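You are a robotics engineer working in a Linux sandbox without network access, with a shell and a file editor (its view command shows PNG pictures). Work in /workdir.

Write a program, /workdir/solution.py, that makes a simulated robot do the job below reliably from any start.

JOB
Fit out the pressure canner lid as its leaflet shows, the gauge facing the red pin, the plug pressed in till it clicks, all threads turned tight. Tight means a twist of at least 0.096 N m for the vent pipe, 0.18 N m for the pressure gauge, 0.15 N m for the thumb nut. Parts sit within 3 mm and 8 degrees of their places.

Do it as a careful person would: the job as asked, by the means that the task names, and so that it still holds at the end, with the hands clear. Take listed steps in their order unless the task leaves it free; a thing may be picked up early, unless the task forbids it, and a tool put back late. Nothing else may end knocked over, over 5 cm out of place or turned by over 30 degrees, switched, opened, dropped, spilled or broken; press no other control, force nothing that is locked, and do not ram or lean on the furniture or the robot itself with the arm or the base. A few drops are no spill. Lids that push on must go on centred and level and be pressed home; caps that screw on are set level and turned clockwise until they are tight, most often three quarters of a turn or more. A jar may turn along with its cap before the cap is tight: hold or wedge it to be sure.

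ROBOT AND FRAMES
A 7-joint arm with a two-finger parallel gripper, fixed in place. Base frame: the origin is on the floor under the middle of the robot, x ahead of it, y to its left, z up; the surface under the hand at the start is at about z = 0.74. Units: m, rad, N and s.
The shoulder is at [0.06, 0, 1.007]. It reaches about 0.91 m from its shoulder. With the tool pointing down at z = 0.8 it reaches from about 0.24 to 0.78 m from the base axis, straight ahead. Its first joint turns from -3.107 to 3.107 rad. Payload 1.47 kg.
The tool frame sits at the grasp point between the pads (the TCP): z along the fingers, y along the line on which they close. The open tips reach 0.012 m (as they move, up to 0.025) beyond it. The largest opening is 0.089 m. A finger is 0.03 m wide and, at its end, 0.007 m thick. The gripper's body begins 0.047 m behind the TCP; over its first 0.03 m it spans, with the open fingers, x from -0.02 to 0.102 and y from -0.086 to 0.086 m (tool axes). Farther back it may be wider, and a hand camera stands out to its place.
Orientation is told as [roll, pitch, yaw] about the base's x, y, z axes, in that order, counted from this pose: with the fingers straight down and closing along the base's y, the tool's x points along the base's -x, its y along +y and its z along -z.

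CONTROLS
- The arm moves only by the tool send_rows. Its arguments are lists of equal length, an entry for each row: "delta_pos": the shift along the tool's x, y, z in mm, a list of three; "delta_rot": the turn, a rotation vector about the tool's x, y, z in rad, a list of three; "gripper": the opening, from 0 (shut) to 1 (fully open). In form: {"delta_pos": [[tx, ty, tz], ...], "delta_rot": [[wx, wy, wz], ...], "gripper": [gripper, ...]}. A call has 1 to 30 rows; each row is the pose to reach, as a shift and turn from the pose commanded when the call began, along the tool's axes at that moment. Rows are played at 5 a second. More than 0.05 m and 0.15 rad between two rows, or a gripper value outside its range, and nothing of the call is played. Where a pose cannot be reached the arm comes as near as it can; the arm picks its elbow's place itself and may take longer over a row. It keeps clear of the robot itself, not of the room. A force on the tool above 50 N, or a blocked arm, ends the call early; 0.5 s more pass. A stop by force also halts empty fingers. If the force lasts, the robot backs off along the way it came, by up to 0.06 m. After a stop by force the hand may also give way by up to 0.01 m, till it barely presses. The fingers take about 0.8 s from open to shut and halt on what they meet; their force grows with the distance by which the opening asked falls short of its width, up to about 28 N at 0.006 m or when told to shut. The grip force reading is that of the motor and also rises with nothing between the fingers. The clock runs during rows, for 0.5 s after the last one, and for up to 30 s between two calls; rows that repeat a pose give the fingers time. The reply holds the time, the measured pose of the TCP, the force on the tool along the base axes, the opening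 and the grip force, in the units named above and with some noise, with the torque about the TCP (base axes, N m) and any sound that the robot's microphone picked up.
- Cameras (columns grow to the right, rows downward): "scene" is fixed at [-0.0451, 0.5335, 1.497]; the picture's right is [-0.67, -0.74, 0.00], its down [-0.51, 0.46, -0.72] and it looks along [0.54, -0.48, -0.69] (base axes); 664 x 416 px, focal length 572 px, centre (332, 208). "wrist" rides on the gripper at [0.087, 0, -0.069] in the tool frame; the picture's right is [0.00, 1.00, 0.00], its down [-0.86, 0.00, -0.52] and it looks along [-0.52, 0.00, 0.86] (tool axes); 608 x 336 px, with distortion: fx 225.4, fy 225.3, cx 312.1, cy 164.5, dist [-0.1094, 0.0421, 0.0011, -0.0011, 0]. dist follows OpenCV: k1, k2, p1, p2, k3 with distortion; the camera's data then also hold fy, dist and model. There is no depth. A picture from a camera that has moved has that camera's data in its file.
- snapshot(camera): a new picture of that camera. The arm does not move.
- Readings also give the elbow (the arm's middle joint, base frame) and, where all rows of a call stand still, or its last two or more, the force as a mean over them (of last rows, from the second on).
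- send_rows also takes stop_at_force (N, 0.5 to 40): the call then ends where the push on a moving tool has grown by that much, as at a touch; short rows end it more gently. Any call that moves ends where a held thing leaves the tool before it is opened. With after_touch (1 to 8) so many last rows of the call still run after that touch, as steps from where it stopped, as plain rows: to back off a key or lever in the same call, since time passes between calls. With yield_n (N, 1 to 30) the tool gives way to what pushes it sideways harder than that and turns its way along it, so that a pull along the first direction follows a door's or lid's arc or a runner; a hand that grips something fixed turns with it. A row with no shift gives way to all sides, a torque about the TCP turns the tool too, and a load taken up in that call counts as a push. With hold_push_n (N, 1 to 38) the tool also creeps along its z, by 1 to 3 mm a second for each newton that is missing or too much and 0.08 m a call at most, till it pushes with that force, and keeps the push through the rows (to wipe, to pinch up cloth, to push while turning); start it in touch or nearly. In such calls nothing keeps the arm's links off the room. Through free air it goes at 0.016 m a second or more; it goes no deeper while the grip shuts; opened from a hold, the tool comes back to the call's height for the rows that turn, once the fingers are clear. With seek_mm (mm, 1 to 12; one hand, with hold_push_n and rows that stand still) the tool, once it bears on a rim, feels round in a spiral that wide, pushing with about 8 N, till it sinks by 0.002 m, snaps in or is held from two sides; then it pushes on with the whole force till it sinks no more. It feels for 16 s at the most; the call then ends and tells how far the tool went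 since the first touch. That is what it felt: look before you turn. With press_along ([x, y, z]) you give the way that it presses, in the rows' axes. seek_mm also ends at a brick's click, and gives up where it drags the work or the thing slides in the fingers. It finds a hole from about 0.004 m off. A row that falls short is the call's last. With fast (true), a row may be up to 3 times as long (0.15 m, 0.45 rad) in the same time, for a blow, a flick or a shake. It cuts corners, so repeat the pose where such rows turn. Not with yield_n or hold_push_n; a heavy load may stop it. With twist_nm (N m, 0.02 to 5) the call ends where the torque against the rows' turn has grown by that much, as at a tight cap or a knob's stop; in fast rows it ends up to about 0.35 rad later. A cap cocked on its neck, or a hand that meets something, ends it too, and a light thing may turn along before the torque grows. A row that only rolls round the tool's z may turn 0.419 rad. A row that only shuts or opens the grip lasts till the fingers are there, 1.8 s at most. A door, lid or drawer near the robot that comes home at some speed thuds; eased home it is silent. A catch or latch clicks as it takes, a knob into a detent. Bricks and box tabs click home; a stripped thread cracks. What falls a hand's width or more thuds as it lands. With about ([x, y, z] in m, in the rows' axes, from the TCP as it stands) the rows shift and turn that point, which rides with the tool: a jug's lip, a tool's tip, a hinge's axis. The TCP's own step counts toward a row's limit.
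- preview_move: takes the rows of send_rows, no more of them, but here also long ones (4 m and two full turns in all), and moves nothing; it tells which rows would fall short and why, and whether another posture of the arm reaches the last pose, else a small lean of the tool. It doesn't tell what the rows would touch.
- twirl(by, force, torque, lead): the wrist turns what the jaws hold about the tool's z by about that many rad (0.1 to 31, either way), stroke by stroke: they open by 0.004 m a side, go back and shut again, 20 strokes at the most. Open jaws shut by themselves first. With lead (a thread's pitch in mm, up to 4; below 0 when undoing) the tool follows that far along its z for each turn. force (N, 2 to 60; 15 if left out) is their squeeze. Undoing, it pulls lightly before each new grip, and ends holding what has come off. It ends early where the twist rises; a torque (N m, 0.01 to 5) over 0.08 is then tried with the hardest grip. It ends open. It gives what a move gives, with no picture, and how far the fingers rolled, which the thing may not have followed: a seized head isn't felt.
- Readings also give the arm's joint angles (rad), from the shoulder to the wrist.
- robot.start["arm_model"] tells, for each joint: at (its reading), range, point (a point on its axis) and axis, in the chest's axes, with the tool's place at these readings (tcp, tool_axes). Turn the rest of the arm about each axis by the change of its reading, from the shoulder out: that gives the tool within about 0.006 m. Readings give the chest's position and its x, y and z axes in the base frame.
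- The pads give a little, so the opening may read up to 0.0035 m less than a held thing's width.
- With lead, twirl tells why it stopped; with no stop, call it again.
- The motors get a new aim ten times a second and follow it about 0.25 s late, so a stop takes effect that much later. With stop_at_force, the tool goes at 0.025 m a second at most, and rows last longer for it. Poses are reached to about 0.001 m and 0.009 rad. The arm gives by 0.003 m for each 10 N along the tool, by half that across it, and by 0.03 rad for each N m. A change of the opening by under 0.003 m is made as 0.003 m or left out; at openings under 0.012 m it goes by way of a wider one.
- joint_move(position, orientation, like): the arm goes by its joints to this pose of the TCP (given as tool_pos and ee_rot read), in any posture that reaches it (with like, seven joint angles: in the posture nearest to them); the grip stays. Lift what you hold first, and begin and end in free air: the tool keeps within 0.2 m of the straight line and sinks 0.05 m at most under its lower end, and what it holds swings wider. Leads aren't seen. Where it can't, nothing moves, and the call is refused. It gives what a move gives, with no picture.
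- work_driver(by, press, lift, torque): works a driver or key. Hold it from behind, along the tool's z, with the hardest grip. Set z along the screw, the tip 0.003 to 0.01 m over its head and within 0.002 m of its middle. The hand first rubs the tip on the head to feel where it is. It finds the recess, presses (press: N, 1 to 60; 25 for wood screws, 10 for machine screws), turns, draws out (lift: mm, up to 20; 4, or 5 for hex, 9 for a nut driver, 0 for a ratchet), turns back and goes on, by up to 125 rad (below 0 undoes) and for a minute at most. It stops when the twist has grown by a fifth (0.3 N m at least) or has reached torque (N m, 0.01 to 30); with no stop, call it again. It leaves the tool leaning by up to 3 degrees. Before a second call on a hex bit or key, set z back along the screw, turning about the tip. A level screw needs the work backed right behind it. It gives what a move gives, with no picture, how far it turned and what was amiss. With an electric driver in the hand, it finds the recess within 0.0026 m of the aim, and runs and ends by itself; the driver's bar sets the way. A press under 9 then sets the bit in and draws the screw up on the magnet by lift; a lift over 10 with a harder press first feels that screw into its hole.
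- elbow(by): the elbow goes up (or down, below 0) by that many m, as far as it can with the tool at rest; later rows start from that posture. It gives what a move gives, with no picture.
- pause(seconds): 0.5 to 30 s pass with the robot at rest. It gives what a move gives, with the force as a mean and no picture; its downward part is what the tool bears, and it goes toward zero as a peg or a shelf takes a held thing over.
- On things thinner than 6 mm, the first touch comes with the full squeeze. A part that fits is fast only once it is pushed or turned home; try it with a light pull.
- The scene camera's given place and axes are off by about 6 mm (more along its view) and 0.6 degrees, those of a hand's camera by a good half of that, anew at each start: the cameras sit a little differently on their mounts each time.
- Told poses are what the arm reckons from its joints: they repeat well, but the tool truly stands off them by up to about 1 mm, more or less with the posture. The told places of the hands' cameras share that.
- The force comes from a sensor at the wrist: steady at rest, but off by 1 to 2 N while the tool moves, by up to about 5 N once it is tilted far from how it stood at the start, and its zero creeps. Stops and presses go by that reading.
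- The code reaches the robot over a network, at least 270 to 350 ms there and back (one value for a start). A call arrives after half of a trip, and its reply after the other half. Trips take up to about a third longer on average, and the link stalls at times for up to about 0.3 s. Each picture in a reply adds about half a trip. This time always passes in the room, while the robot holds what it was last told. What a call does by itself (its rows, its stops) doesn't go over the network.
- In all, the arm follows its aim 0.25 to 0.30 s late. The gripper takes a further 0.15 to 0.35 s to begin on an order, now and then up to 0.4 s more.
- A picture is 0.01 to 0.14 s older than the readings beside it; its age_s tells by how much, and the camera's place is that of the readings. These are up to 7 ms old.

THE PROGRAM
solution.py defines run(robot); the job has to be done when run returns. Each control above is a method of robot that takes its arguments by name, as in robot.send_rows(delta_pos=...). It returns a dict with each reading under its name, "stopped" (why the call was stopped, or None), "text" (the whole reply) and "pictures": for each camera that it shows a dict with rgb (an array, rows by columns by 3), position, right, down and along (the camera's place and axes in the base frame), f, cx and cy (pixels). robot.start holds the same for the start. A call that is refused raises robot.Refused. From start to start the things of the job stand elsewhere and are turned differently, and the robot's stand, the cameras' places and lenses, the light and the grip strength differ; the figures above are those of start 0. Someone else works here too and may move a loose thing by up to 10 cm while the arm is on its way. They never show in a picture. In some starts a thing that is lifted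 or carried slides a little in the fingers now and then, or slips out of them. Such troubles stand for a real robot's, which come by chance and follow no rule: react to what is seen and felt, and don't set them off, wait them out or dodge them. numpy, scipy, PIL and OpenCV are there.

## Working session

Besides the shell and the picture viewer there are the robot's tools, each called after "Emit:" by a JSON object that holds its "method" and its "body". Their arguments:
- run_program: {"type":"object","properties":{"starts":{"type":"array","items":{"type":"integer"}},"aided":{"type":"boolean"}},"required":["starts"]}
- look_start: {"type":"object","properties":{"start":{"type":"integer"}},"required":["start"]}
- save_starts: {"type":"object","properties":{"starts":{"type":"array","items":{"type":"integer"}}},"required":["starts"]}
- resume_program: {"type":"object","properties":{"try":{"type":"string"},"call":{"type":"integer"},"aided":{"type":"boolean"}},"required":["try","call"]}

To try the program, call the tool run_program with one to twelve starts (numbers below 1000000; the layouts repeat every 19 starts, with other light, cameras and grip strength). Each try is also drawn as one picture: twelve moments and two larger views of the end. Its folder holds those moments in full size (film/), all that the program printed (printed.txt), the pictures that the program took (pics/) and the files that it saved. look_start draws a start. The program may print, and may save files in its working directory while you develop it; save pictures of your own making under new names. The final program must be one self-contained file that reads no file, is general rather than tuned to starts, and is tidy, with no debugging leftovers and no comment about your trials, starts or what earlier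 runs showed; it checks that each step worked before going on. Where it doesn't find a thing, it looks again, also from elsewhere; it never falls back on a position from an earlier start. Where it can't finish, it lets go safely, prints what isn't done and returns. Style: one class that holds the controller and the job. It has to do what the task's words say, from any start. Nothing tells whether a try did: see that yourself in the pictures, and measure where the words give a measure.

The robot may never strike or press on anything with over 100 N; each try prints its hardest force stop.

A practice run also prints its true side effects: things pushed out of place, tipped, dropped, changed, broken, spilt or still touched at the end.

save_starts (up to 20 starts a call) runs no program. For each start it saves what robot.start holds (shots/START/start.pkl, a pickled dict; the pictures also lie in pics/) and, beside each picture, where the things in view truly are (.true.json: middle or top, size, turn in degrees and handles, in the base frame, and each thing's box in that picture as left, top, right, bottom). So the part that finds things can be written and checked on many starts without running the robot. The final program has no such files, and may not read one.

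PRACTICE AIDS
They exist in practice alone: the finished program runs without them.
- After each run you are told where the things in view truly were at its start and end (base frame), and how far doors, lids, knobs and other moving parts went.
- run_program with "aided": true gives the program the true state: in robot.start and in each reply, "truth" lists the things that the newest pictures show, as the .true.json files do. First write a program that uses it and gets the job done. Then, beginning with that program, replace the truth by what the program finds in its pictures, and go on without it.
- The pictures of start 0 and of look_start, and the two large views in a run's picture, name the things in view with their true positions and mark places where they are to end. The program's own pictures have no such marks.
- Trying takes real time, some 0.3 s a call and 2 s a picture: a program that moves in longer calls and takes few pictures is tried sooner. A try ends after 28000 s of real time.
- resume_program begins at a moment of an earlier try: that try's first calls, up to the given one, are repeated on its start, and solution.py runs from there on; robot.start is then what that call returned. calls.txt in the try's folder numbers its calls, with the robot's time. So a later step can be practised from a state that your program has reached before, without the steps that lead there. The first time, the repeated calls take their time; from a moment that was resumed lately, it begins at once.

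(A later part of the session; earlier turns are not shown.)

```bash
cd /workdir; cat src/c3_grasps.py src/d_motion.py
```

```text
# ---------------------------------------------------------------- ways to hold the parts, and where they go

ACROSS = turn(z=np.pi / 2)
YAWS = np.radians(range(0, 360, 15))
# The width between the fingers, the stretch of the frame's z that they may touch, and the frame, whose y they close along.
HOLDS = {
    "handle": [(21.5, 10, 32, ACROSS), (75, 18.5, 32, np.eye(4))],
    "nut": [(24, 0, 9.7, np.eye(4))],
    "plug": [(20, 9.5, 17.5, np.eye(4)), (8, 0, 9.5, np.eye(4))],
    "pin": [(15, 11.5, 21, np.eye(4)), (6.6, 0, 11.5, np.eye(4))],
    "vent pipe": [(22, 6.5, 16.7, np.eye(4)), (6.8, 18, 41, np.eye(4))],
    "regulator": [(17.6, 16, 38, np.eye(4)), (34, 0, 6.2, np.eye(4))],
    "ring": [(38, 0, 9, np.eye(4))],
    "washer": [(24.4, 0, 3, np.eye(4))],
    "gauge": [(20, 38, 62, ACROSS), *[(52, -8.8, 10, DIAL @ turn(z=angle)) for angle in (0, 0.45, -0.45, 0.9, -0.9)]],
}
# The tilts, from best to worst, at which a part may be set down on the table to be taken anew.
PARKING = {"handle": (0, 15, 100), "nut": (0, 30, 97), "plug": (55, 100), "pin": (0, 100), "vent pipe": (90,),
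           "regulator": (0, 25, 104), "ring": (0,), "washer": (0,), "gauge": (90,)}


def seat(at, entry, caught, lowest, home, lead=0, torque=0):
    """Heights of a part's underside above the table: where it meets its seat, surely is in, is let go at the latest, and ends."""
    return SimpleNamespace(at=np.array([*at, 0]) * MM, entry=entry * MM, caught=caught * MM, lowest=lowest * MM, home=home * MM,
                           lead=lead, torque=torque)


SEATS = {
    "handle": seat((0, 0), 72, 69, 34, 34),
    "nut": seat((0, 0), 72, 72, 72, 66, lead=1.25, torque=0.25),
    "plug": seat(PLUG_AT, 46, 45.2, 37, 37),
    "pin": seat(LOCK_AT, 46, 44, 42.5, 35),
    "vent pipe": seat(VENT_AT, 46, 44, 44, 40, lead=1.0, torque=0.16),
    "regulator": seat(VENT_AT, 82, 78, 60, 60),
    "first ring": seat(VENT_AT, 100, 96, 66.2, 66.2),
    "second ring": seat(VENT_AT, 100, 96, 75.2, 75.2),
    "washer": seat(GAUGE_AT, 55, 52.5, 48, 46),
    "gauge": seat(GAUGE_AT, 55, 53, 53, 49, lead=1.25, torque=0.3),
}


@functools.cache
def grasps_of(kind):
    """Tool poses in the part's frame at which the pads cover enough of it, each with a cost."""
    found = []
    for hold, (width, low, high, frame) in enumerate(HOLDS[kind]):
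        line, tip = np.arange(low + 0.25, high, 0.5)[:, None] * MM * UP, tip_depth(width * MM)
        for pitch in range(-180, 180, 10):
            centred = tool_pose(line.mean(0), 0, np.radians(pitch))
            touched = apply(inverse(centred), line) / MM
            for aside, depth in itertools.product(range(-12, 13, 4), (0, 1, 2, 3, 4.5, 6, 8, 11)):
                cover = 0.5 * np.sum((np.abs(touched[:, 0] + aside) < 14) & (touched[:, 2] < depth - 0.7))
                if cover >= min(4, 0.5 * (high - low)):
                    found.append(SimpleNamespace(
                        tool=frame @ centred @ shift(-aside * MM, 0, depth * MM - tip), way=(hold, pitch), width=width * MM,
                        opening=max(width + 7, 14) * MM, centre=apply(frame, line.mean(0)), cover=cover * MM,
                        cost=3 * (1 - min(cover / min(high - low, 12), 1)) + abs(aside) / 20 + 0.1 * max(5 - depth, 0)))
    return found


def lean_costs(tools, grasp_corners):
    """What the tilt of these tool poses and their nearness to the table cost; infinite where they won't do."""
    tilt = np.arccos(np.clip(-tools[:, 2, 2], -1, 1))
    gap = np.einsum("nk,nck->nc", tools[:, 2, :3], grasp_corners).min(1) + tools[:, 2, 3] - TABLE_TOP
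    cost = 0.8 * tilt + 5 * np.abs(tools[:, 2, 1]) + 4 * np.maximum(tilt - 1.2, 0) + 0.3 * np.maximum(3 - gap / MM, 0)
    return np.where((gap > 0.9 * MM) & (tilt < 1.45) & (np.abs(tools[:, 2, 1]) < 0.4) & (tools[:, 2, 0] > -0.72), cost, np.inf)


def ranked_grasps(kind, pose, target):
    """The grasps that suit a part both at its pose and at the target, cheapest first, with the turn about its axis."""
    grasps = grasps_of(kind)
    corners = {grasp.width: box_corners(hand_boxes(grasp.width, grasp.opening)) for grasp in {g.width: g for g in grasps}.values()}
    tools, corners = np.array([grasp.tool for grasp in grasps]), np.array([corners[grasp.width] for grasp in grasps])
    costs = np.array([grasp.cost for grasp in grasps]) + lean_costs(target @ tools, corners)
    spins = np.radians(range(0, 360, 180 if kind in ("handle", "gauge") else 15))
    if len(spins) > 2:
        spins = spins + bearing(pose[2, :2])
    options = []
    for spin in spins:
        total = costs + lean_costs(pose @ turn(z=spin) @ tools, corners)
        options += [(total[index], index, spin) for index in np.flatnonzero(np.isfinite(total))]
    return sorted(options)


def laid(kind, attitude, spot, yaw):
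    """The pose in which a part of this attitude, turned by the yaw, has its middle over a spot and just touches it."""
    points = apply(attitude, SKINS[kind])
    return shift(*spot) @ turn(z=yaw) @ shift(*-apply(attitude, MIDDLES[kind])[:2], -points[:, 2].min()) @ attitude


def swept(points):
    """The points as a hand sees them that comes straight down."""
    return np.vstack([points - rise * UP for rise in (0, 0.014, 0.028)])


# Relative to the lid, whose x points at the leaflet: the room that is searched, and the spots that are looked at for that.
WORK_PLACE = (-0.26, -0.32, 0), (0.3, 0.4, 0.09)
SCAN_SPOTS = [(0.15, 0.29), (0.02, 0.29), (-0.13, 0.27), (-0.18, 0.07), (-0.18, -0.09), (-0.13, -0.23), (0.02, -0.21), (0.15, -0.24)]
LEAFLET_BEHIND = 0.165
WALL = skin([block(10, 1200, 0, 600, GREY, at=(148, 0)), block(80, 1200, 280, 340, GREY, at=(105, 0))], 0.02)
FINDING_ORDER = ["board", "rest", "gauge", "handle", "regulator", "vent pipe", "nut", "first ring", "second ring", "washer", "pin", "plug"]
FELT_ONLY = "ring", "washer", "gauge"  # too like the lid to be measured on it in a picture
PUSHES = (10, 18, 25, 30, 34, 38, 38)
AIMING_LOOP = (3, 4), (3, 4), (1.5, 4), (0, 4), (0, 3), (0, 1.5), (0, 0), (0, 0)
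TAPS = np.array([[0, 0, 0]] + [[radius * np.cos(angle), radius * np.sin(angle), 0] for radius, first in ((0.9, 0), (1.6, 30), (2, 0))
                               for angle in np.radians(first + np.array([0, 180, 60, 240, 120, 300]))]) * MM


class Setback(Exception):
    """A step didn't work; it may be tried again."""


class CannerFitter:
    """Moves the robot, keeps track of where things are, and does the job step by step."""

    def __init__(self, robot):
        self.robot = robot
        self.reading = robot.start
        self.arm = read_arm(robot.start)
        self.opening = FULL_OPENING
        self.tint = None
        self.mount = np.eye(4)
        self.poses = {}
        self.table = None
        self.clutter = np.zeros((0, 3))
        self.held = None
        self.clicked = False
        self.failed = []
        self.done = []

    # ------------------------------------------------------------ moving

    @property
    def tool(self):
        pose = shift(*self.reading["tool_pos"])
        pose[:3, :3] = Rotation.from_euler("xyz", self.reading["ee_rot"]).as_matrix() * [-1, 1, -1]
        return pose

    @property
    def joints(self):
        return np.array(self.reading["joint angles"])

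    def note(self, reading):
        """Keeps a reading, and notices a click, or that the fingers have lost what they held."""
        self.reading = reading
        self.clicked = self.clicked or any(sound in str(reading.get("heard")) for sound in ("snap", "click"))
        if self.held and (reading["grip_width"] < self.held.width - 2.5 * MM or "left the tool" in (reading["stopped"] or "")):
            name, self.held = self.held.name, None
            self.poses[name] = shift(*self.tool[:2, 3], TABLE_TOP)
            raise Setback(f"the {name} slipped out of the fingers")

    def follow(self, poses, **guards):
        """Moves the tool through these poses, a row for each; tells whether it went all the way."""
        moves = [inverse(self.tool) @ pose for pose in poses]
        self.note(self.robot.send_rows(delta_pos=[(move[:3, 3] / MM).tolist() for move in moves],
                                       delta_rot=[rotation_vector(move).tolist() for move in moves],
                                       gripper=[self.opening / FULL_OPENING] * len(moves), **guards))
        return not self.reading["stopped"] and np.linalg.norm((self.tool - poses[-1])[:3, 3]) < 3 * MM

    def glide(self, goal, step=0.02, turn_step=0.1, rest=0, **guards):
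        """Moves the tool along a straight line, and rests there for some rows; tells whether it went all the way."""
        start, move = self.tool, inverse(self.tool) @ goal
        offset, spin = move[:3, 3], rotation_vector(move)
        rows = int(np.clip(np.ceil(max(np.linalg.norm(offset) / step, np.linalg.norm(spin) / turn_step)), 1, 30 - rest))
        shares = np.minimum(np.arange(1, rows + rest + 1) / rows, 1)
        return self.follow([start @ shift(*share * offset) @ turn(*share * spin) for share in shares], **guards)

    def aim(self, part):
        """Brings the held part finely to a pose. The joints stick over short steps, so each try comes round in a loop."""
        side = unit(np.cross(UP, part[:3, 3]))
        self.glide(part @ inverse(self.held.pose), step=0.005)
        for attempt in range(5):
            miss = (self.tool @ self.held.pose - part)[:3, 3]
            if attempt and np.linalg.norm(miss[:2]) < 0.3 * MM:
                return
            goal = shift(*0.2 * miss) @ part @ inverse(self.held.pose)
            self.follow([shift(*(aside * side + above * UP) * MM) @ goal for aside, above in AIMING_LOOP])

    def rise(self, height):
        self.glide(shift(z=height) @ self.tool, step=0.008)

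    def grip(self, opening):
        if abs(opening - self.opening) > MM:
            self.opening = min(opening, FULL_OPENING)
            self.glide(self.tool, rest=2)
        return self.reading["grip_width"]

    def things(self, *except_for):
        return {name: pose for name, pose in self.poses.items() if name not in except_for}

    def obstacles(self, *except_for):
        points = [apply(pose, SKINS[kind_of(name)]) for name, pose in self.things(*except_for).items()]
        return np.vstack([self.clutter, apply(self.poses["leaflet"], WALL), *points])

    def arm_is_clear(self, joints, points):
        places = chain(self.arm, joints)[1]
        balls = places[5] + np.linspace(0, 1, 6)[:, None] * (places[3] - places[5])
        points = points[points[:, 2] > balls[:, 2].min() - 0.075]
        return balls[:, 2].min() > TABLE_TOP + 0.075 and not (np.linalg.norm(points[:, None] - balls, axis=2) < 0.075).any()

    def path_is_clear(self, start, end, points, margin):
        width = self.reading["grip_width"]
        bodies = [(np.eye(4), hand_boxes(width, width))]
        if self.held:
            load = SKINS[kind_of(self.held.name)]
            bodies.append((self.held.pose, np.array([[load.min(0), load.max(0)]])))
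        for joints in np.linspace(start, end, int(np.abs(end - start).max() / 0.05) + 3)[1:]:
            tool = chain(self.arm, joints)[0]
            if any(clearance(tool @ pose, boxes, points) < margin for pose, boxes in bodies) or not self.arm_is_clear(joints, points):
                return False
        return True

    def swing(self, goal, joints):
        """Moves by the joints to a pose, in halves where the robot won't do it in one go."""
        try:
            self.note(self.robot.joint_move(position=goal[:3, 3].tolist(), like=joints.tolist(),
                                            orientation=Rotation.from_matrix(goal[:3, :3] * [-1, 1, -1]).as_euler("xyz").tolist()))
        except self.robot.Refused:
            halfway = (self.joints + joints) / 2
            return np.abs(joints - halfway).max() > 0.2 and self.swing(chain(self.arm, halfway)[0], halfway) and self.swing(goal, joints)
        return not self.reading["stopped"]

    def travel(self, goal, joints):
        """Goes to a pose by the lowest way that is clear; tells whether it got there."""
        points, here = self.obstacles(), self.tool
        for rise in (0, 0.02, 0.04, 0.06, 0.09, 0.14, 0.2, 0.28):
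            height = min(here[2, 3], goal[2, 3]) + rise
            (up, first), (over, last) = aloft(self.arm, here, self.joints, height), aloft(self.arm, goal, joints, height)
            if (self.path_is_clear(first, last, points, 10 * MM)
                    and (np.allclose(up[:2], here[:2]) or self.path_is_clear(self.joints, first, points, 0.1 * MM))
                    and (over is goal or self.path_is_clear(last, joints, points, 0.1 * MM))):
                return (up is here or self.glide(up) or not self.reading["stopped"]) and self.swing(over, last) and self.glide(goal, rest=1)
        return False

    # ------------------------------------------------------------ looking

    def picture(self):
        picture = self.robot.snapshot(camera="wrist")["pictures"]["wrist"]
        if self.tint is None:
            self.tint = colour_cast(picture["rgb"])
        return read_view(picture, self.tint, self.mount, finger_solids(self.tool, self.reading["grip_width"]))

    def look(self, target, distance, slant, others=(), name=None):
        """Takes a picture of the target, so far off the vertical, from a side that the other views don't have."""
        points, boxes = self.obstacles(), hand_boxes(FULL_OPENING, FULL_OPENING)
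        sight = apply(self.poses[name], SKINS[kind_of(name)][::25]) if name else target[None] + 0.02 * UP
        options = []
        for azimuth, tilt, farther in itertools.product(np.radians(range(0, 360, 30)), np.radians([-15, 0, 15, 31, 48, 65]), (0, 0.05)):
            pose = tool_pose(target, azimuth, tilt) @ shift(*-(CAMERA_AT + (distance + farther) * CAMERA_AIM))
            ray = unit(apply(pose, CAMERA_AT) - target)
            likeness = max((ray @ unit(view.camera[:3, 3] - target) for view in others), default=0)
            options.append((8 * max(likeness - 0.7, 0) + 1.5 * abs(np.arccos(ray[2]) - slant) + 0.3 * abs(tilt) + 15 * farther, pose))
        reachable = []
        for cost, pose in sorted(options, key=lambda option: option[0]):
            if len(reachable) > 8:
                break
            if clearance(pose, boxes, points) > 12 * MM:
                cost += 2 * hidden(apply(pose, CAMERA_AT), sight, self.things(name)).mean()
                reachable += [(cost + 0.15 * np.abs(joints - self.joints).max(), pose, joints) for joints in postures(self.arm, pose)]
        for _, pose, joints in sorted(reachable, key=lambda option: option[0]):
            if self.travel(pose, joints):
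                self.grip(FULL_OPENING)
                return [self.picture()]
        return []

    def look_around(self, target, distance, count=2, name=None, slant=0.55):
        views = []
        for _ in range(count):
            views += self.look(target, distance, slant, views, name)
        return views
```

```bash
cd /workdir; sed -n 1,260p src/e_job.py
```

```text
    def find_lid(self):
        """Finds the lid and the leaflet behind it, and learns from the lid how the hand's camera sits."""
        picture = self.robot.start["pictures"]["scene"]
        for attempt in range(4):
            middle, plainness = spot_lid(read_view(picture, colour_cast(picture["rgb"])))
            if plainness > 0.6:
                break
            self.glide(shift(z=0.03) @ turn(z=0.25 * (-1) ** attempt * (attempt + 1)) @ self.tool)
            picture = self.robot.snapshot(camera="scene")["pictures"]["scene"]
        else:
            raise Setback("the lid isn't to be seen")
        lid = shift(*middle) @ turn(z=bearing(middle))
        self.poses = {"lid": lid, "leaflet": lid @ shift(x=0.2)}
        above = tool_pose(middle, bearing(middle), 0.547) @ shift(*-(CAMERA_AT + 0.33 * CAMERA_AIM))
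        if not any(self.travel(above, joints) for joints in postures(self.arm, above)):
            raise Setback("there is no way to the lid")
        views = [self.picture()]
        lid = orient_lid(views[0], spot_lid(views[0])[0])
        self.poses = {"lid": lid, "leaflet": lid @ shift(x=LEAFLET_BEHIND - 0.02)}
        self.clutter = apply(self.poses["leaflet"], np.vstack([SKINS["leaflet"] + [0, side, 0] for side in (-0.06, 0.06)]))
        views += self.look_around(apply(lid, [0, 0, 0.04]), 0.19, 3)
        self.mount, self.poses["lid"] = calibrate(views, lid)
        if self.follow_lid(views) < 0.25:
            raise Setback("the lid doesn't look as it should")
        return views

    def follow_lid(self, views):
        """Measures anew where the lid stands, with what is on it; tells how well it matches the views."""
        freedom = LEVEL if len(views) > 1 else FLAT
        lid, match = fit(views, "lid", self.poses["lid"], freedom, (8, 6, 4, 3, 2, 2), things=self.things("lid"))
        move = lid @ inverse(self.poses["lid"])
        for name in ["lid", *filter(self.is_seated, SEATS)]:
            self.poses[name] = move @ self.poses[name]
        return match

    def scan(self, slant):
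        """Pictures from all over the work place."""
        return [view for spot in SCAN_SPOTS for view in self.look(apply(self.poses["lid"], [*spot, 0]), 0.26, slant)]

    def survey(self):
        """Finds the lid, the parts and what is in the way."""
        views = self.find_lid() + self.scan(0)
        self.mount, lid = calibrate(views, self.poses["lid"] @ shift(z=TABLE_TOP - self.poses["lid"][2, 3]))
        leaflets = [fit(views, "leaflet", lid @ shift(LEAFLET_BEHIND, side), FLAT, (12, 8, 4, 2)) for side in np.arange(-0.06, 0.07, 0.02)]
        self.poses = {"lid": lid, "leaflet": max(leaflets, key=lambda option: option[1])[0]}
        volume = fuse(views, lid, *WORK_PLACE, lid)
        self.table = table_outline(volume)
        for name in FINDING_ORDER:
            pose, match = locate(views, volume, kind_of(name), self.poses, self.table)
            if match > 0.17:
                self.poses[name] = pose
        wood = volume.points[:, :, 2:17][volume.shares[:, :, 2:17, WOOD] > 0.8]
        known = cKDTree(np.vstack([apply(pose, SKINS[kind_of(name)])[:, :2] for name, pose in self.poses.items()]))
        self.clutter = wood[(inset(self.table, wood) > 0.01) & (known.query(wood[:, :2])[0] > 0.015)][::2]

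    def search(self, name, views, middle, radius):
        """Looks for a part in the views, within a square; tells whether it is there."""
        others = self.things(name)
        volume = fuse(views, shift(*middle[:2], TABLE_TOP), [-radius, -radius, 0], [radius, radius, 0.1], self.poses["lid"])
        pose, match = locate(views, volume, kind_of(name), others, self.table)
        if match > 0.2:
            self.poses[name] = reconsider(views, kind_of(name), pose, others)[0]
        return match > 0.2

    def sight(self, name):
        """Finds a loose part from close by: where it was last seen, else around there, else anywhere."""
        kind = kind_of(name)
        for attempt in range(5):
            if name in self.poses:
                middle = apply(self.poses[name], MIDDLES[kind])
                views = self.look_around(middle, 0.15, 3, name)
                if self.search(name, views, middle, 0.06) and np.linalg.norm(apply(self.poses[name], MIDDLES[kind]) - middle) < 0.03:
                    return
                if self.search(name, self.look_around(middle, 0.24, 3), middle, 0.16):
                    continue
            self.poses.pop(name, None)
            views = self.scan(0.2 * attempt) + self.look_around(apply(self.poses["lid"], [0, 0, 0.04]), 0.22)
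            self.search(name, views, self.poses["lid"][:3, 3], 0.42)
        raise Setback(f"the {name} isn't to be found")

    # ------------------------------------------------------------ picking and placing

    def crowding(self, tool, grasp, own, others):
        """What it costs that the hand comes near things at this grasp, or failed there before; infinite where it touches them."""
        back, closing = inverse(tool), hand_boxes(grasp.width + 0.6 * MM, grasp.opening)
        play, gap = box_gap(hand_boxes(grasp.opening, grasp.opening), apply(back, swept(own))), np.inf
        if play < MM or box_gap(closing, apply(back, own)) == 0:
            return np.inf
        for points in others:
            gap = min(gap, box_gap(closing, apply(back, points)))
            if gap < 0.9 * MM:
                return np.inf
        mishaps = sum(np.linalg.norm((failed - tool)[:3, 3]) < 0.02 and np.abs((failed * tool)[:3, :3].sum(0)).min() > 0.97
                      for failed in self.failed)
        return 0.4 * max(5 - gap / MM, 0) + 0.02 * max(20 - gap / MM, 0) + 0.4 * max(2.5 - play / MM, 0) + 3 * mishaps

    def stance_finder(self, name):
        """A function that lists the arm's stances for a grasp on this part at a pose; a key stands for poses that are alike in reach."""
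        points, reached = self.obstacles(name), {}

        @functools.cache
        def around(*spot):
            distance = np.linalg.norm(points - spot, axis=1)
            return swept(points[distance < 0.07]), swept(points[(distance >= 0.07) & (distance < 0.36)][::2])

        def stances(grasp, part, key):
            tool = part @ grasp.tool
            if key not in reached:
                reached[key] = [joints for joints in postures(self.arm, tool) if self.arm_is_clear(joints, points)
                                and solve(self.arm, shift(z=0.05) @ tool, joints) is not None]
            cost = self.crowding(tool, grasp, apply(part, SKINS[kind_of(name)]), around(*part[:3, 3])) if reached[key] else np.inf
            return [SimpleNamespace(tool=tool, joints=joints, cost=cost) for joints in reached[key] if cost < np.inf]

        return stances

    def plan(self, name, pose, targets):
        """The best way to take a part at a pose and set it at one of the targets, which differ only in place and azimuth."""
        grasps, stances, placings, best, patience = grasps_of(kind_of(name)), self.stance_finder(name), {}, None, 120
        for cost, index, spin in ranked_grasps(kind_of(name), pose, targets[0]):
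            grasp = grasps[index]
            patience -= best is not None
            if best and (cost > best.cost or patience < 0):
                break
            picks = stances(grasp, pose @ turn(z=spin), (grasp.way, spin)) if placings.get(index, True) else []
            if picks and index not in placings:
                found = (place for number, target in enumerate(targets) for place in stances(grasp, target, (number, grasp.way)))
                placings[index] = list(itertools.islice(found, 24))
            for pick, place in itertools.product(picks, placings.get(index, [])):
                total = cost + pick.cost + place.cost + 0.1 * np.abs(pick.joints - place.joints).max() + 0.03 * abs(pick.joints[6])
                if best is None or total < best.cost:
                    best = SimpleNamespace(cost=total, grasp=grasp, pick=pick, place=place)
        return best

    def parking_spots(self, name, near):
        """Clear places on the table for a part, the best first."""
        spots = apply(self.poses["lid"], np.mgrid[-0.24:0.17:0.015, -0.3:0.31:0.015, :1].reshape(3, -1).T)
        spots[:, 2] = TABLE_TOP
        room = np.minimum(cKDTree(self.obstacles(name)[:, :2]).query(spots[:, :2])[0], inset(self.table, spots) - 0.005)
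        costs = (-40 * np.minimum(room, 0.06) + np.linalg.norm(spots - near, axis=1)
                 + 5 * np.maximum(np.abs(np.linalg.norm(spots[:, :2], axis=1) - 0.48) - 0.12, 0))
        chosen = []
        for spot in spots[np.argsort(costs)][np.sort(costs) < costs.min() + 0.6]:
            if len(chosen) < 4 and all(np.linalg.norm(spot - other) > 0.03 for other in chosen):
                chosen.append(spot)
        return chosen

    def seat_pose(self, name, height, yaw=0.0):
        return self.poses["lid"] @ shift(*SEATS[name].at + height * UP) @ turn(z=yaw)

    def on_seat(self, name, pose):
        """A pose as seen from a part's seat: how far off its axis, how high above the table, and how turned on the lid."""
        pose = inverse(self.seat_pose(name, 0)) @ pose
        return SimpleNamespace(off=np.linalg.norm(pose[:2, 3]), height=pose[2, 3], yaw=bearing(pose[:3, 0]))

    def is_seated(self, name):
        place = name in self.poses and self.on_seat(name, self.poses[name])
        return place and place.off < 3 * MM and place.height > SEATS[name].home - 5 * MM and self.poses[name][2, 2] > 0.95

    def go_above(self, stance, height):
        goal = shift(z=height) @ stance.tool
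        joints = solve(self.arm, goal, stance.joints)
        if joints is None or not self.travel(goal, joints):
            raise Setback("the way is blocked")

    def lower(self, goal, force=4, step=0.0015):
        """Comes down on a pose, gently over the last part, until there or until it touches; returns how far it fell short."""
        guard = {"stop_at_force": force}
        if self.tool[2, 3] - goal[2, 3] < 0.012 or self.glide(shift(z=0.006) @ goal, step=2 * step, rest=1, **guard):
            self.glide(goal, step=step, rest=1, **guard)
        return self.tool[2, 3] - goal[2, 3]

    def pick(self, name, plan):
        """Takes a part, after a last look from above that it is still where it was."""
        kind, seen, grasp = kind_of(name), self.poses[name], plan.grasp
        self.grip(grasp.opening)
        self.go_above(plan.pick, 0.035)
        view, others = self.picture(), self.things(name)
        pose, match = fit([view], kind, seen, FLAT, (3, 2, 2), things=others)
        if match < 0.15 or np.linalg.norm(apply(pose, MIDDLES[kind]) - apply(seen, MIDDLES[kind])) > 2.5 * MM:
            raise Setback(f"the {name} has moved")
        tool = shift(*apply(pose, grasp.centre) - apply(seen, grasp.centre)) @ plan.pick.tool
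        self.failed.append(tool)
        if self.lower(tool) > np.clip(grasp.cover - 3.5 * MM, 1.5 * MM, 4 * MM):
            raise Setback(f"something is in the way of the {name}")
        in_hand = inverse(self.tool) @ tool @ inverse(grasp.tool)
        in_hand[1, 3] -= apply(in_hand, grasp.centre)[1]
        width = self.grip(0)
        if not grasp.width - 6.5 * MM < width < grasp.width + 2 * MM or width < 2 * MM:
            raise Setback(f"the fingers missed the {name}")
        self.clicked = False
        self.held = SimpleNamespace(name=name, pose=in_hand, width=width, grasp=grasp, origin=plan.pick)
        del self.poses[name], self.failed[-1]
        self.rise(0.03)

    def let_go(self):
        held, self.held = self.held, None
        self.poses[held.name] = self.tool @ held.pose
        self.grip(held.grasp.opening)
        self.rise(0.03)

    def set_down(self, stance):
        self.go_above(stance, 0.03)
        self.lower(shift(z=-0.5 * MM) @ stance.tool @ inverse(self.held.pose @ self.held.grasp.tool), force=3, step=MM)
        self.let_go()

    def check_hold(self, view):
        """Measures how the part sits in the fingers; it may have slid down them, as they stand now or as they took it."""
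        held, options = self.held, []
        ways = {tuple(np.round(-tool[2, :3] * [1, 0, 1], 1)) for tool in (self.tool, held.origin.tool)}
        for slide in [np.zeros(3), *(np.array(way) * length * MM for way in ways for length in (1.5, 3, 4.5, 6))]:
            pose, match = fit([view], kind_of(held.name), self.tool @ shift(*slide) @ held.pose, FREE, (2, 2), (0.15 * MM, 0.005))
            options.append((match if slide.any() else max(1.9 * match, 0.22), pose))
        held.pose = inverse(self.tool) @ max(options, key=lambda option: option[0])[1]

    def engages(self):
        """Turns the held part a little clockwise; tells whether its thread then withstands a light pull."""
        axis = (self.tool @ self.held.pose)[:3, 3]
        self.glide(shift(*axis) @ turn(z=-0.1) @ shift(*-axis) @ self.tool, turn_step=0.03, rest=3)
        before = self.reading["wrist_force"][2]
        for _ in range(3):
            self.glide(shift(z=1.5 * MM) @ self.tool, rest=3)
            if self.reading["wrist_force"][2] < before - 2.5:
                return True
        return False

    def feel_in(self, name, yaw):
        """Taps round the seat with the held part until it is in; tells whether it is.

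        A thread draws its part in from some way off. Other parts are in where they sink deep enough, or deeper than beside it.
        """
        seat, heights = SEATS[name], []
        taps = 2.5 * TAPS[:7] if seat.lead else TAPS
        for tap in range(len(taps) + 4):
            again = heights and not seat.lead and np.ptp(heights) > MM and tap % 2 == 0
            if not again and len(heights) == len(taps):
                break
            self.aim(shift(*taps[np.argmin(heights) if again else len(heights)]) @ self.seat_pose(name, seat.entry + 5 * MM, yaw))
            above = self.tool
            self.lower(shift(z=seat.home - seat.entry - 8 * MM) @ above, step=MM)
            height = self.on_seat(name, self.tool @ self.held.pose).height
            if self.engages() if seat.lead else height < max([seat.caught + MM, *heights]) - MM:
                if name == "plug":
                    self.press_home(PUSHES if self.tool[2, 2] < -0.9 else PUSHES[:1])
                if name != "plug" or self.clicked or self.on_seat(name, self.tool @ self.held.pose).height < seat.home + 4.5 * MM:
                    return True
            if again:
                heights[np.argmin(heights)] = max(heights)
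            else:
                heights.append(height)
            self.rise(above[2, 3] - self.tool[2, 3])
        return False

    def insert(self, name, stance, yaw=None):
        """Lines the held part up with its seat, at the yaw that it has or at the given one, and lowers it in."""
        seat = SEATS[name]
        self.go_above(stance, seat.entry + 0.014 - seat.lowest)
        for _ in range(2):
            view = self.picture()
            self.check_hold(view)
```

```bash
cd /workdir; sed -n 261,500p src/e_job.py; cat devlog.py; cat tmp/i1.py; cat ph.py
```

```text
            self.poses[name] = self.tool @ self.held.pose
            self.follow_lid([view])
            own_yaw = self.on_seat(name, self.poses.pop(name)).yaw
            if self.feel_in(name, np.pi * round(own_yaw / np.pi) if name == "handle" else own_yaw if yaw is None else yaw):
                return
            self.rise(0.009)
        raise Setback(f"the {name} doesn't go into its place")

    def plan_parking(self, name, limit):
        """The best way to set a part down where and how it is easier to take, if that costs less than the limit.

        A lying part is laid across the arm's reach, since the hand can lean both ways there.
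        """
        kind, spots, best = kind_of(name), self.parking_spots(name, self.poses[name][:3, 3]), None
        for (rank, tilt), side, drop in itertools.product(enumerate(PARKING[kind]), (1, -1), (0, 3.5)):
            penalty = 2 * rank + 0.4 * drop
            if penalty >= limit or tilt == 0 and (side < 0 or drop):
                continue
            attitude = turn(y=np.radians(side * tilt))
            yaws = np.radians([90, -90, 70, -70, 110, -110]) if tilt > 50 else YAWS[::2]
            targets = [laid(kind, attitude, spot + drop * MM * UP, bearing(spot) + yaw) for spot in spots for yaw in yaws]
            plan = self.plan(name, self.poses[name], targets)
            if plan and plan.cost + penalty < limit:
                best, limit = plan, plan.cost + penalty
        return best

    def bring(self, name):
        """Takes a part to its seat, by way of the table where it has to be taken anew."""
        seat = SEATS[name]
        for _ in range(6):
            if not self.is_seated(name):
                self.sight(name)
            seats = [self.seat_pose(name, seat.lowest, yaw) for yaw in (YAWS[::12] if name == "handle" else YAWS)]
            direct = self.plan(name, self.poses[name], seats)
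            detour = self.plan_parking(name, direct.cost - 4.5 if direct else np.inf)
            if direct and detour:
                onward = self.plan(name, detour.place.tool @ inverse(detour.grasp.tool), seats)
                detour = detour if onward and onward.cost < direct.cost - 1.5 else None
            if not direct and not detour:
                raise Setback(f"there is no way to take the {name}")
            self.pick(name, detour or direct)
            if detour:
                self.set_down(detour.place)
                continue
            self.insert(name, direct.place)
            place = self.on_seat(name, self.tool @ self.held.pose)
            self.let_go()
            self.poses[name] = self.seat_pose(name, seat.lowest if seat.lead else max(place.height, seat.home), place.yaw)
            return
        raise Setback(f"the {name} doesn't come to lie well")

    # ------------------------------------------------------------ fastening

    def inspect(self, name):
        """Looks how high a part stands on its seat; where it isn't seen there, it is taken to have fallen off."""
        kind, seat, views = kind_of(name), SEATS[name], []
        for slant in (0.55, 0.8):
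            views += self.look_around(apply(self.poses[name], MIDDLES[kind]), 0.15, 2, name, slant)
            self.follow_lid(views)
            yaw = self.on_seat(name, self.poses[name]).yaw
            fits = [fit(views, kind, self.seat_pose(name, height, yaw), LEVEL, (3, 2, 2), (0.5 * MM, 0.1), things=self.things(name))
                    for height in np.arange(seat.home, seat.entry + 3 * MM, 2.5 * MM)]
            pose, match = max(fits, key=lambda option: option[1])
            if match > 0.17 and self.on_seat(name, pose).off < 2.5 * MM:
                self.poses[name] = pose
                return
        self.poses[name] = self.seat_pose(name, 0)

    def is_home(self, name):
        return self.is_seated(name) and self.on_seat(name, self.poses[name]).height < SEATS[name].home + 2.2 * MM

    def take_from_above(self, name, tip_height, width, opening, azimuths):
        """Sets the fingers over a seat with their tips this high on the part, and the wrist free to turn clockwise."""
        axis = self.seat_pose(name, 0)[:3, 3] * [1, 1, 0]
        point = axis + (self.poses[name][2, 3] + tip_height + tip_depth(width)) * UP
        stances = [SimpleNamespace(tool=tool, joints=joints) for tool in (tool_pose(point, azimuth) for azimuth in azimuths)
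                   for joints in postures(self.arm, tool)]
        stance = min(stances, key=lambda stance: abs(stance.joints[6] + np.pi / 2))
        self.grip(opening)
        self.go_above(stance, SKINS[kind_of(name)][:, 2].max() - tip_height + 0.015)
        self.follow_lid([self.picture()])
        return shift(*self.seat_pose(name, 0)[:3, 3] * [1, 1, 0] - axis) @ stance.tool

    def screw_in(self, name):
        """Twirls the nut or the vent pipe until it is tight, and until it proves so once more."""
        seat, (width, low, _, _), tight = SEATS[name], HOLDS[name][0], False
        tool = self.take_from_above(name, (low + 2.5) * MM, width * MM, (width + 8) * MM, YAWS)
        lowest = tool[2, 3] - (self.on_seat(name, self.poses[name]).height - seat.home)
        if self.lower(tool) > 2 * MM:
            raise Setback(f"something is in the way of the {name}")
        for _ in range(10):
            self.note(self.robot.twirl(by=8, force=20, torque=seat.torque, lead=seat.lead))
            was_tight, tight = tight, "rose to the torque" in (self.reading["stopped"] or "")
            if was_tight and tight and self.reading["fingers rolled"] < 1:
                self.rise(0.035)
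                return
            if "hold nothing" in (self.reading["stopped"] or ""):
                break
            self.glide(tool_pose([*tool[:2, 3], max(self.tool[2, 3], lowest)], bearing(self.tool[:3, 0])), rest=1)
        raise Setback(f"the {name} doesn't get tight")

    def press_home(self, forces):
        """Presses straight down, harder and harder until there is a click, and eases off again."""
        down, idle = (-self.tool[2, :3]).tolist(), np.array(self.reading["wrist_force"])
        for force in (*forces, 1):
            if not self.clicked or force == 1:
                relief = GIVE * (self.reading["wrist_force"] - idle) * [1, 1, 0]
                self.glide(shift(*relief) @ self.tool, rest=8, hold_push_n=force, press_along=down)

    def press_plug(self):
        """Presses the plug home with the shut fingertips."""
        tool = self.take_from_above("plug", 0.021, 0, 0, YAWS)
        self.lower(shift(z=-0.004) @ tool)
        self.press_home(PUSHES)
        self.rise(0.03)
        if not self.clicked:
            raise Setback("the plug hasn't clicked")

    def wind_gauge(self, way):
        """Turns the gauge by half turns, holding it by its faces: clockwise (1) until it is tight, or back (-1) until it comes off."""
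        seat = SEATS["gauge"]
        for _ in range(12):
            if self.grip(0) < 0.016:
                self.poses["gauge"] = self.seat_pose("gauge", 0)
                raise Setback("the fingers missed the gauge")
            start, stroke = self.tool, way * np.clip(2.8 - way * self.joints[6], 0.1, np.pi)
            place = inverse(start) @ self.poses["gauge"]
            goals = [tool_pose(start[:3, 3] - angle / (2 * np.pi) * seat.lead * MM * UP, bearing(start[:3, 0]) - angle)
                     for angle in (stroke / 2, stroke)]
            free = all(self.glide(goal, turn_step=0.06, twist_nm=seat.torque if way > 0 else 1) for goal in goals)
            self.poses["gauge"] = self.tool @ place
            if not free if way > 0 else self.glide(shift(z=0.009) @ self.tool, step=MM, stop_at_force=7):
                return place
            self.grip(0.074)
            for _ in range(2):
                self.glide(tool_pose([*start[:2, 3], goals[1][2, 3]], bearing(self.tool[:3, 0]) + way * np.pi / 2), turn_step=0.3, rest=1)
        raise Setback("the gauge doesn't get tight" if way > 0 else "the gauge doesn't come off")

    def turn_gauge(self):
        """Screws the gauge on, facing the pin. It gets tight after whole turns, so it is lifted off and started facing that way."""
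        seat, start_yaw = SEATS["gauge"], np.pi + 0.03
        if print_on(self.look_around(apply(self.poses["gauge"], MIDDLES["gauge"]), 0.16, 3, "gauge", 0.9), self.poses["gauge"]) < 0:
            self.poses["gauge"] = self.poses["gauge"] @ turn(z=np.pi)
        for _ in range(3):
            yaw = bearing(self.poses["gauge"][:3, 0])
            tool = self.take_from_above("gauge", 0.038, 0.02, 0.074, [yaw + np.pi / 2, yaw - np.pi / 2])
            if self.lower(tool) > 2 * MM:
                raise Setback("something is in the way of the gauge")
            hold = self.wind_gauge(-1)
            hold[:3, :3] = np.round(hold[:3, :3])
            hold[:2, 3] = 0
            facing = self.seat_pose("gauge", seat.lowest, start_yaw) @ inverse(hold)
            stance = SimpleNamespace(tool=facing, joints=postures(self.arm, facing)[0])
            grasp = SimpleNamespace(tool=inverse(hold), way=None, width=0.02, opening=0.034, centre=MIDDLES["gauge"], cover=0.02)
            self.held = SimpleNamespace(name="gauge", pose=hold, width=self.reading["grip_width"], grasp=grasp, origin=stance)
            del self.poses["gauge"]
            self.insert("gauge", stance, start_yaw)
            self.poses["gauge"], self.held = self.tool @ self.held.pose, None
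            self.rise(-1.5 * MM)
            hold = self.wind_gauge(1)
            self.grip(0.034)
            yaw = bearing((self.tool @ np.round(hold))[:3, 0])
            self.rise(0.045)
            self.follow_lid([self.picture()])
            error = wrap(yaw - bearing(self.poses["lid"][:3, 0]) - np.pi)
            self.poses["gauge"] = self.seat_pose("gauge", seat.home, np.pi + error)
            if abs(error) < 0.1:
                return
            start_yaw -= error
        raise Setback("the gauge doesn't come to face the pin")

    # ------------------------------------------------------------ the job

    def put_away(self):
        """Sets the held part down as it lay before: at a clear place, or else right below the hand."""
        name, grasp, origin = self.held.name, self.held.grasp, self.held.origin.tool
        stances, part = self.stance_finder(name), origin @ inverse(grasp.tool)
        options = [stance for number, (spot, yaw) in enumerate(itertools.product(self.parking_spots(name, origin[:3, 3]), YAWS[::2]))
                   for stance in stances(grasp, laid(kind_of(name), part, spot, yaw), number)]
        for stance in sorted(options, key=lambda stance: stance.cost + 0.1 * np.abs(stance.joints - self.joints).max())[:4]:
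            with contextlib.suppress(Setback):
                self.set_down(stance)
            if not self.held:
                return
        self.lower(shift(z=TABLE_TOP - self.tool[2, 3]) @ self.tool)
        self.let_go()

    def recover(self):
        """Gets the hand empty and into free air."""
        with contextlib.suppress(Setback):
            if self.held:
                self.rise(0.03)
                return self.put_away()
        self.grip(max(self.reading["grip_width"] + 7 * MM, self.opening, 14 * MM))
        self.rise(0.03)

    def install(self, name):
        """Brings a part, fastens it, and makes sure that it sits where it should."""
        fasten = {"nut": lambda: self.screw_in(name), "vent pipe": lambda: self.screw_in(name),
                  "plug": self.press_plug, "gauge": self.turn_gauge}.get(name)
        for attempt in range(8):
            try:
                if attempt and self.is_seated(name) and name != "gauge":
                    self.inspect(name)
                if not self.is_seated(name) or not fasten and not self.is_home(name):
                    self.bring(name)
                if fasten and not (name == "plug" and self.clicked):
                    fasten()
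                if not (kind_of(name) in FELT_ONLY and self.is_home(name)):
                    self.inspect(name)
                if self.is_home(name):
                    return
            except Setback as setback:
                print(f"Trying again: {setback}.")
                self.recover()
        raise Setback(f"the {name} couldn't be fitted")

    def run(self):
        try:
            self.survey()
            for name in SEATS:
                self.install(name)
                self.done.append(name)
        except Setback as setback:
            print(f"Stopped, as {setback}. Not done: {', '.join(name for name in SEATS if name not in self.done)}.")
        self.rise(0.05)


def run(robot):
    CannerFitter(robot).run()


import pickle, time, builtins
_LOG=open('log.txt','a')
def print(*a):
    builtins.print(*a,file=_LOG,flush=True)
    if str(a[0]).startswith('Stopped'): builtins.print(*a)
def _fmt(a): return ' '.join('%.1f'%x for x in np.ravel(a))
class Spy:
    def __init__(s,r): s.r=r; s.start=r.start; s.Refused=r.Refused; s.calls=0; s.last=None
    def __getattr__(s,k):
        f=getattr(s.r,k)
        def g(**kw):
            s.calls+=1
            try: x=f(**kw)
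            except s.Refused as e: print(f'   [{s.calls}] REFUSED',k,str(e)[:150]); raise
            s.last=x
            if x.get('stopped') and 'stop_at_force' not in kw or x.get('heard') or k=='twirl' or 'hold_push_n' in kw or 'twist_nm' in kw:
                print(f'   [{s.calls}] t={x["time"]:.0f}',k,'z %.1f'%(x['tool_pos'][2]*1000-740),'w %.1f'%(x['grip_width']*1000),'F',_fmt(x['wrist_force']),'M',x['moment'],'|',(x.get('stopped') or '')[:60],'|',x.get('heard') or '',x.get('fingers rolled') or '')
            return x
        return g
class Dev(CannerFitter):
    n=0; tag=''; T={}; bias=np.zeros(3)
    def log(s,*a): print(f'[{s.robot.calls} t={s.reading["time"]:.0f} p{s.n}]',*a)
    def picture(s):
        if s.n>200 or s.tag.startswith('sight') and getattr(s,'lost',0)>4: raise SystemError('too many pictures')
        v=super().picture(); r=s.robot.last; s.T={}
        for t in r.get('truth',[]):
            if t['name'] in NAMES: s.T.setdefault(NAMES[t['name']],[]).append(true_pose(t))
        pickle.dump(dict(pic=dict(r['pictures']['wrist']),truth=r.get('truth',[]),tool=s.tool,width=s.reading['grip_width'],joints=s.joints,poses=dict(s.poses),mount=s.mount,tint=s.tint,table=s.table,held=s.held and (s.held.name,s.held.pose),call=s.robot.calls,done=list(s.done),clutter=s.clutter),open(f'v_{s.n:03d}_{s.tag}.pkl','wb')); s.n+=1
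        s.known=getattr(s,'known',{}); s.known.update(s.T)
        return v
    def err(s,name,pose=None,T=None):
        k=kind_of(name); pose=s.poses.get(name) if pose is None else pose; T=T or s.T
        if pose is None: return 'UNKNOWN'
        q=inverse(s.poses['lid'])@pose; out='at '+_fmt(apply(q,MIDDLES[k])/MM)+' tilt %.0f'%np.degrees(np.arccos(np.clip(pose[2,2],-1,1)))
        if k not in T: return out
        r=min(T[k],key=lambda r:np.linalg.norm(r[:3,3]-pose[:3,3])); e=(apply(pose,MIDDLES[k])-apply(r,MIDDLES[k]))/MM; a=abs(np.degrees(np.arccos(np.clip(pose[2,2],-1,1))-np.arccos(np.clip(r[2,2],-1,1))))
        return out+f' err {_fmt(e)} {a:.0f}deg'+(' ******' if np.linalg.norm(e)>3.5 or a>10 and k not in('ring','washer') else '')
    def survey(s):
        s.tag='survey'; t0=time.time(); super().survey()
        s.log('survey %.0fs'%(time.time()-t0),'mount',_fmt(s.mount[:3,3]/MM),'clutter',len(s.clutter))
        for n in ['lid','leaflet']+FINDING_ORDER:
            e=s.err(n,T=s.known)
            if '**' in e or 'UNK' in e: print('    ',n,e)
    def search(s,name,views,middle,radius):
        r=super().search(name,views,middle,radius); s.lost=0 if r else getattr(s,'lost',0)+1; s.log('search',name,radius,len(views),'match %.2f'%LAST['locate'],s.err(name) if r else 'NOT FOUND'); return r
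    def plan(s,name,pose,targets):
        t0=time.time(); p=super().plan(name,pose,targets)
        if not p: return p
        tl=lambda T:np.degrees(np.arctan2(T[2,0],-T[2,2]))
        s.log('plan',name,'%.0f>%.0f'%tuple(np.degrees(np.arccos(np.clip([pose[2,2],targets[0][2,2]],-1,1)))),'%.1fs'%(time.time()-t0),p and f'cost {p.cost:.2f} way {p.grasp.way} at {_fmt(apply(inverse(p.grasp.tool),p.grasp.centre)/MM-[0,0,tip_depth(p.grasp.width)/MM])} pick {tl(p.pick.tool):.0f} c{p.pick.cost:.2f} place {tl(p.place.tool):.0f} c{p.place.cost:.2f} q {_fmt(p.place.joints)}'); return p
    def pick(s,name,plan,*a):
        s.tag='pick_'+name.replace(' ','_'); super().pick(name,plan,*a); s.log('picked',name,'width %.1f'%(s.held.width/MM),'match %.2f'%LAST['fit'])
    def check_hold(s,view):
        b=s.held.pose; super().check_hold(view); k=kind_of(s.held.name)
        s.log('hold',s.held.name,'shift',_fmt((apply(s.held.pose,MIDDLES[k])-apply(b,MIDDLES[k]))/MM),s.err(s.held.name,s.tool@s.held.pose))
    def aim(s,part):
        c=s.robot.calls; super().aim(part); s.aimed='aim %d: %.2f'%(s.robot.calls-c-1,np.linalg.norm((s.tool@s.held.pose-part)[:2,3])/MM)
    def engages(s):
        c=s.robot.calls; r=super().engages(); s.log('   engages',r,s.robot.calls-c-1,'F',_fmt(s.reading['wrist_force'])); return r
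    def wind_gauge(s,way):
        s.tag='wind_gauge'; r=super().wind_gauge(way); s.log('wound',way,'yaw %.1f'%np.degrees(s.on_seat('gauge',s.poses['gauge']).yaw)); return r
    def install(s,name):
        super().install(name); s.log('DONE',name,s.err(name),'yaw %.1f'%np.degrees(s.on_seat(name,s.poses[name]).yaw),name=='gauge' and 'true yaw %.0f'%np.degrees(bearing((inverse(s.known['lid'][0])@s.known['gauge'][0])[:3,0])) if s.T else '')
    def follow_lid(s,views):
        b=s.poses['lid']; m=super().follow_lid(views); d=inverse(b)@s.poses['lid']
        if np.linalg.norm(d[:3,3])>0.7*MM or m<0.3 or abs(bearing(d[:3,0]))>0.01: s.log('   lid',len(views),'match %.2f'%m,_fmt(d[:3,3]/MM),'%.2f'%np.degrees(bearing(d[:3,0])))
        return m
    def lower(s,goal,**kw):
        r=super().lower(goal,**kw)
        if s.held: s.log('   lowered: part at',_fmt((inverse(s.poses['lid'])@s.tool@s.held.pose)[:3,3]/MM),'F',_fmt(s.reading['wrist_force']),s.__dict__.pop('aimed',''))
        elif r>0.7*MM: s.log('   lowered short by %.1f'%(r/MM))
        return r
    def insert(s,name,*a): s.tag='hover_'+name.replace(' ','_'); return super().insert(name,*a)
    def sight(s,name): s.tag='sight_'+name.replace(' ','_'); return super().sight(name)
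    def inspect(s,name):
        s.tag='inspect_'+name.replace(' ','_'); n=s.n; super().inspect(name); s.log('inspect',name,s.n-n,'%.1f'%((s.on_seat(name,s.poses[name]).height-SEATS[name].home)/MM),'best %.2f'%max(LAST['fits'][-int((SEATS[name].entry+3*MM-SEATS[name].home)/0.0025+1):]),s.err(name))
_print_on=print_on
def print_on(*a):
    r=_print_on(*a); print('   print %.4f'%r); return r
LAST={'fits':[]}
_locate,_fit=locate,fit
def locate(*a,**k):
    r=_locate(*a,**k); LAST['locate']=r[1]; return r
def fit(*a,**k):
    r=_fit(*a,**k); LAST['fit']=r[1]
    if a[1]!='lid': LAST['fits']=LAST['fits'][-30:]+[r[1]]
    return r
def run(robot):
    try: Dev(Spy(robot)).run()
    except SystemError as e: print('Stopped',e)
from ph import *
def insp(F,views,name,yaw):
    kind,seat=kind_of(name),SEATS[name]
    fits=[fit(views,kind,F.seat_pose(name,h,yaw),LEVEL,(3,2,2),(0.5*MM,0.1),things=F.things(name)) for h in np.arange(seat.home,seat.entry+3*MM,2.5*MM)]
    p,m=max(fits,key=lambda o:o[1]); o=F.on_seat(name,p); return f'{m:.2f} h {(o.height-seat.home)/MM:5.1f} off {o.off/MM:.1f}'
out=[]
for run in ('020_start100','020_start102','021_start100','021_start104','021_start108'):
    fs=sorted(glob.glob(f'runs/{run}/v_*inspect*.pkl')); prev=None
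    for f in fs[::2]:
        n=int(f.split('v_')[1][:3]); name=f.split('inspect_')[1][:-4].replace('_',' ')
        try: views=[view_of(run,n),view_of(run,n+1)]
        except: continue
        F=state(run,n); F.follow_lid(views); yaw=F.on_seat(name,F.poses[name]).yaw
        s=f'{name:12s} {run[:3]} {run[-3:]} there: '+insp(F,views,name,yaw)
        if prev and prev[0]!=name:
            F.poses['lid']=prev[2]; s+='   absent: '+insp(F,prev[1],name,yaw)
        out.append(s); prev=(name,views,F.poses['lid'])
print('\n'.join(sorted(out)))
from tools import *
import time,sys,os
exec(''.join(open(f'src/{f}.py').read() for f in ('a_geometry','b_arm','c_vision','c2_finding','c3_grasps','d_motion','e_job')))
exec(open('truthpose.py').read())
np.set_printoptions(suppress=True,linewidth=200,precision=3)
def vfile(run,n): return glob.glob(f'runs/{run}/v_{n:03d}_*.pkl')[0]
def state(run,n,start=None):
    v=pk(vfile(run,n)); s=int(run.split('start')[1]) if start is None else start
    st=[d for d in glob.glob('shots/*') if int(d.split('/')[1])%19==s%19][0]
    F=CannerFitter(SimpleNamespace(start=pk(st+'/start.pkl')))
    F.poses=v['poses']; F.clutter=v['clutter']; F.table=v['table']; F.mount=v['mount']; F.tint=v['tint']; F.v=v
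    return F
def view_of(run,n):
    v=pk(vfile(run,n)); w=read_view(v['pic'],v['tint'],v['mount'],finger_solids(v['tool'],v['width'])); w.raw=v; return w
def tl(T): return np.degrees(np.arctan2(T[2,0],-T[2,2]))
def say(p): return p and f'cost {p.cost:.2f} way {p.grasp.way} at {np.round(apply(inverse(p.grasp.tool),p.grasp.centre)/MM-[0,0,tip_depth(p.grasp.width)/MM],1)} pick {tl(p.pick.tool):.0f} c{p.pick.cost:.2f} place {tl(p.place.tool):.0f} c{p.place.cost:.2f} q {np.round(p.place.joints,1)}'
def show(view,items,c,half=0.03,n=330,gain=1.2,creases=False):
    c=np.array(c,float); eye=view.camera[:3,3]; a=unit(c-eye); r=unit(np.cross(a,UP)); d=np.cross(a,r); D=np.linalg.norm(c-eye)
    g=(np.arange(n)-(n-1)/2)/n*2*half
    im=cv2.remap(np.ascontiguousarray(view.raw['pic']['rgb'][...,::-1]),project(view,c+g[None,:,None]*r+g[:,None,None]*d)[0],None,cv2.INTER_CUBIC)
    im=(255*(im/255.)**(1/gain)).astype(np.uint8)
    for kind,pose in items:
        P,A,b,h=outline(SHAPES[kind],pose,eye,half/14); Q=P[(b!=h)|creases]-eye; Q=Q*D/(Q@a)[:,None]
        for x,y in zip(Q@r/2/half*n+(n-1)/2,Q@d/2/half*n+(n-1)/2): cv2.circle(im,(int(x*16),int(y*16)),14,(255,0,255),-1,cv2.LINE_AA,4)
    return im
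```

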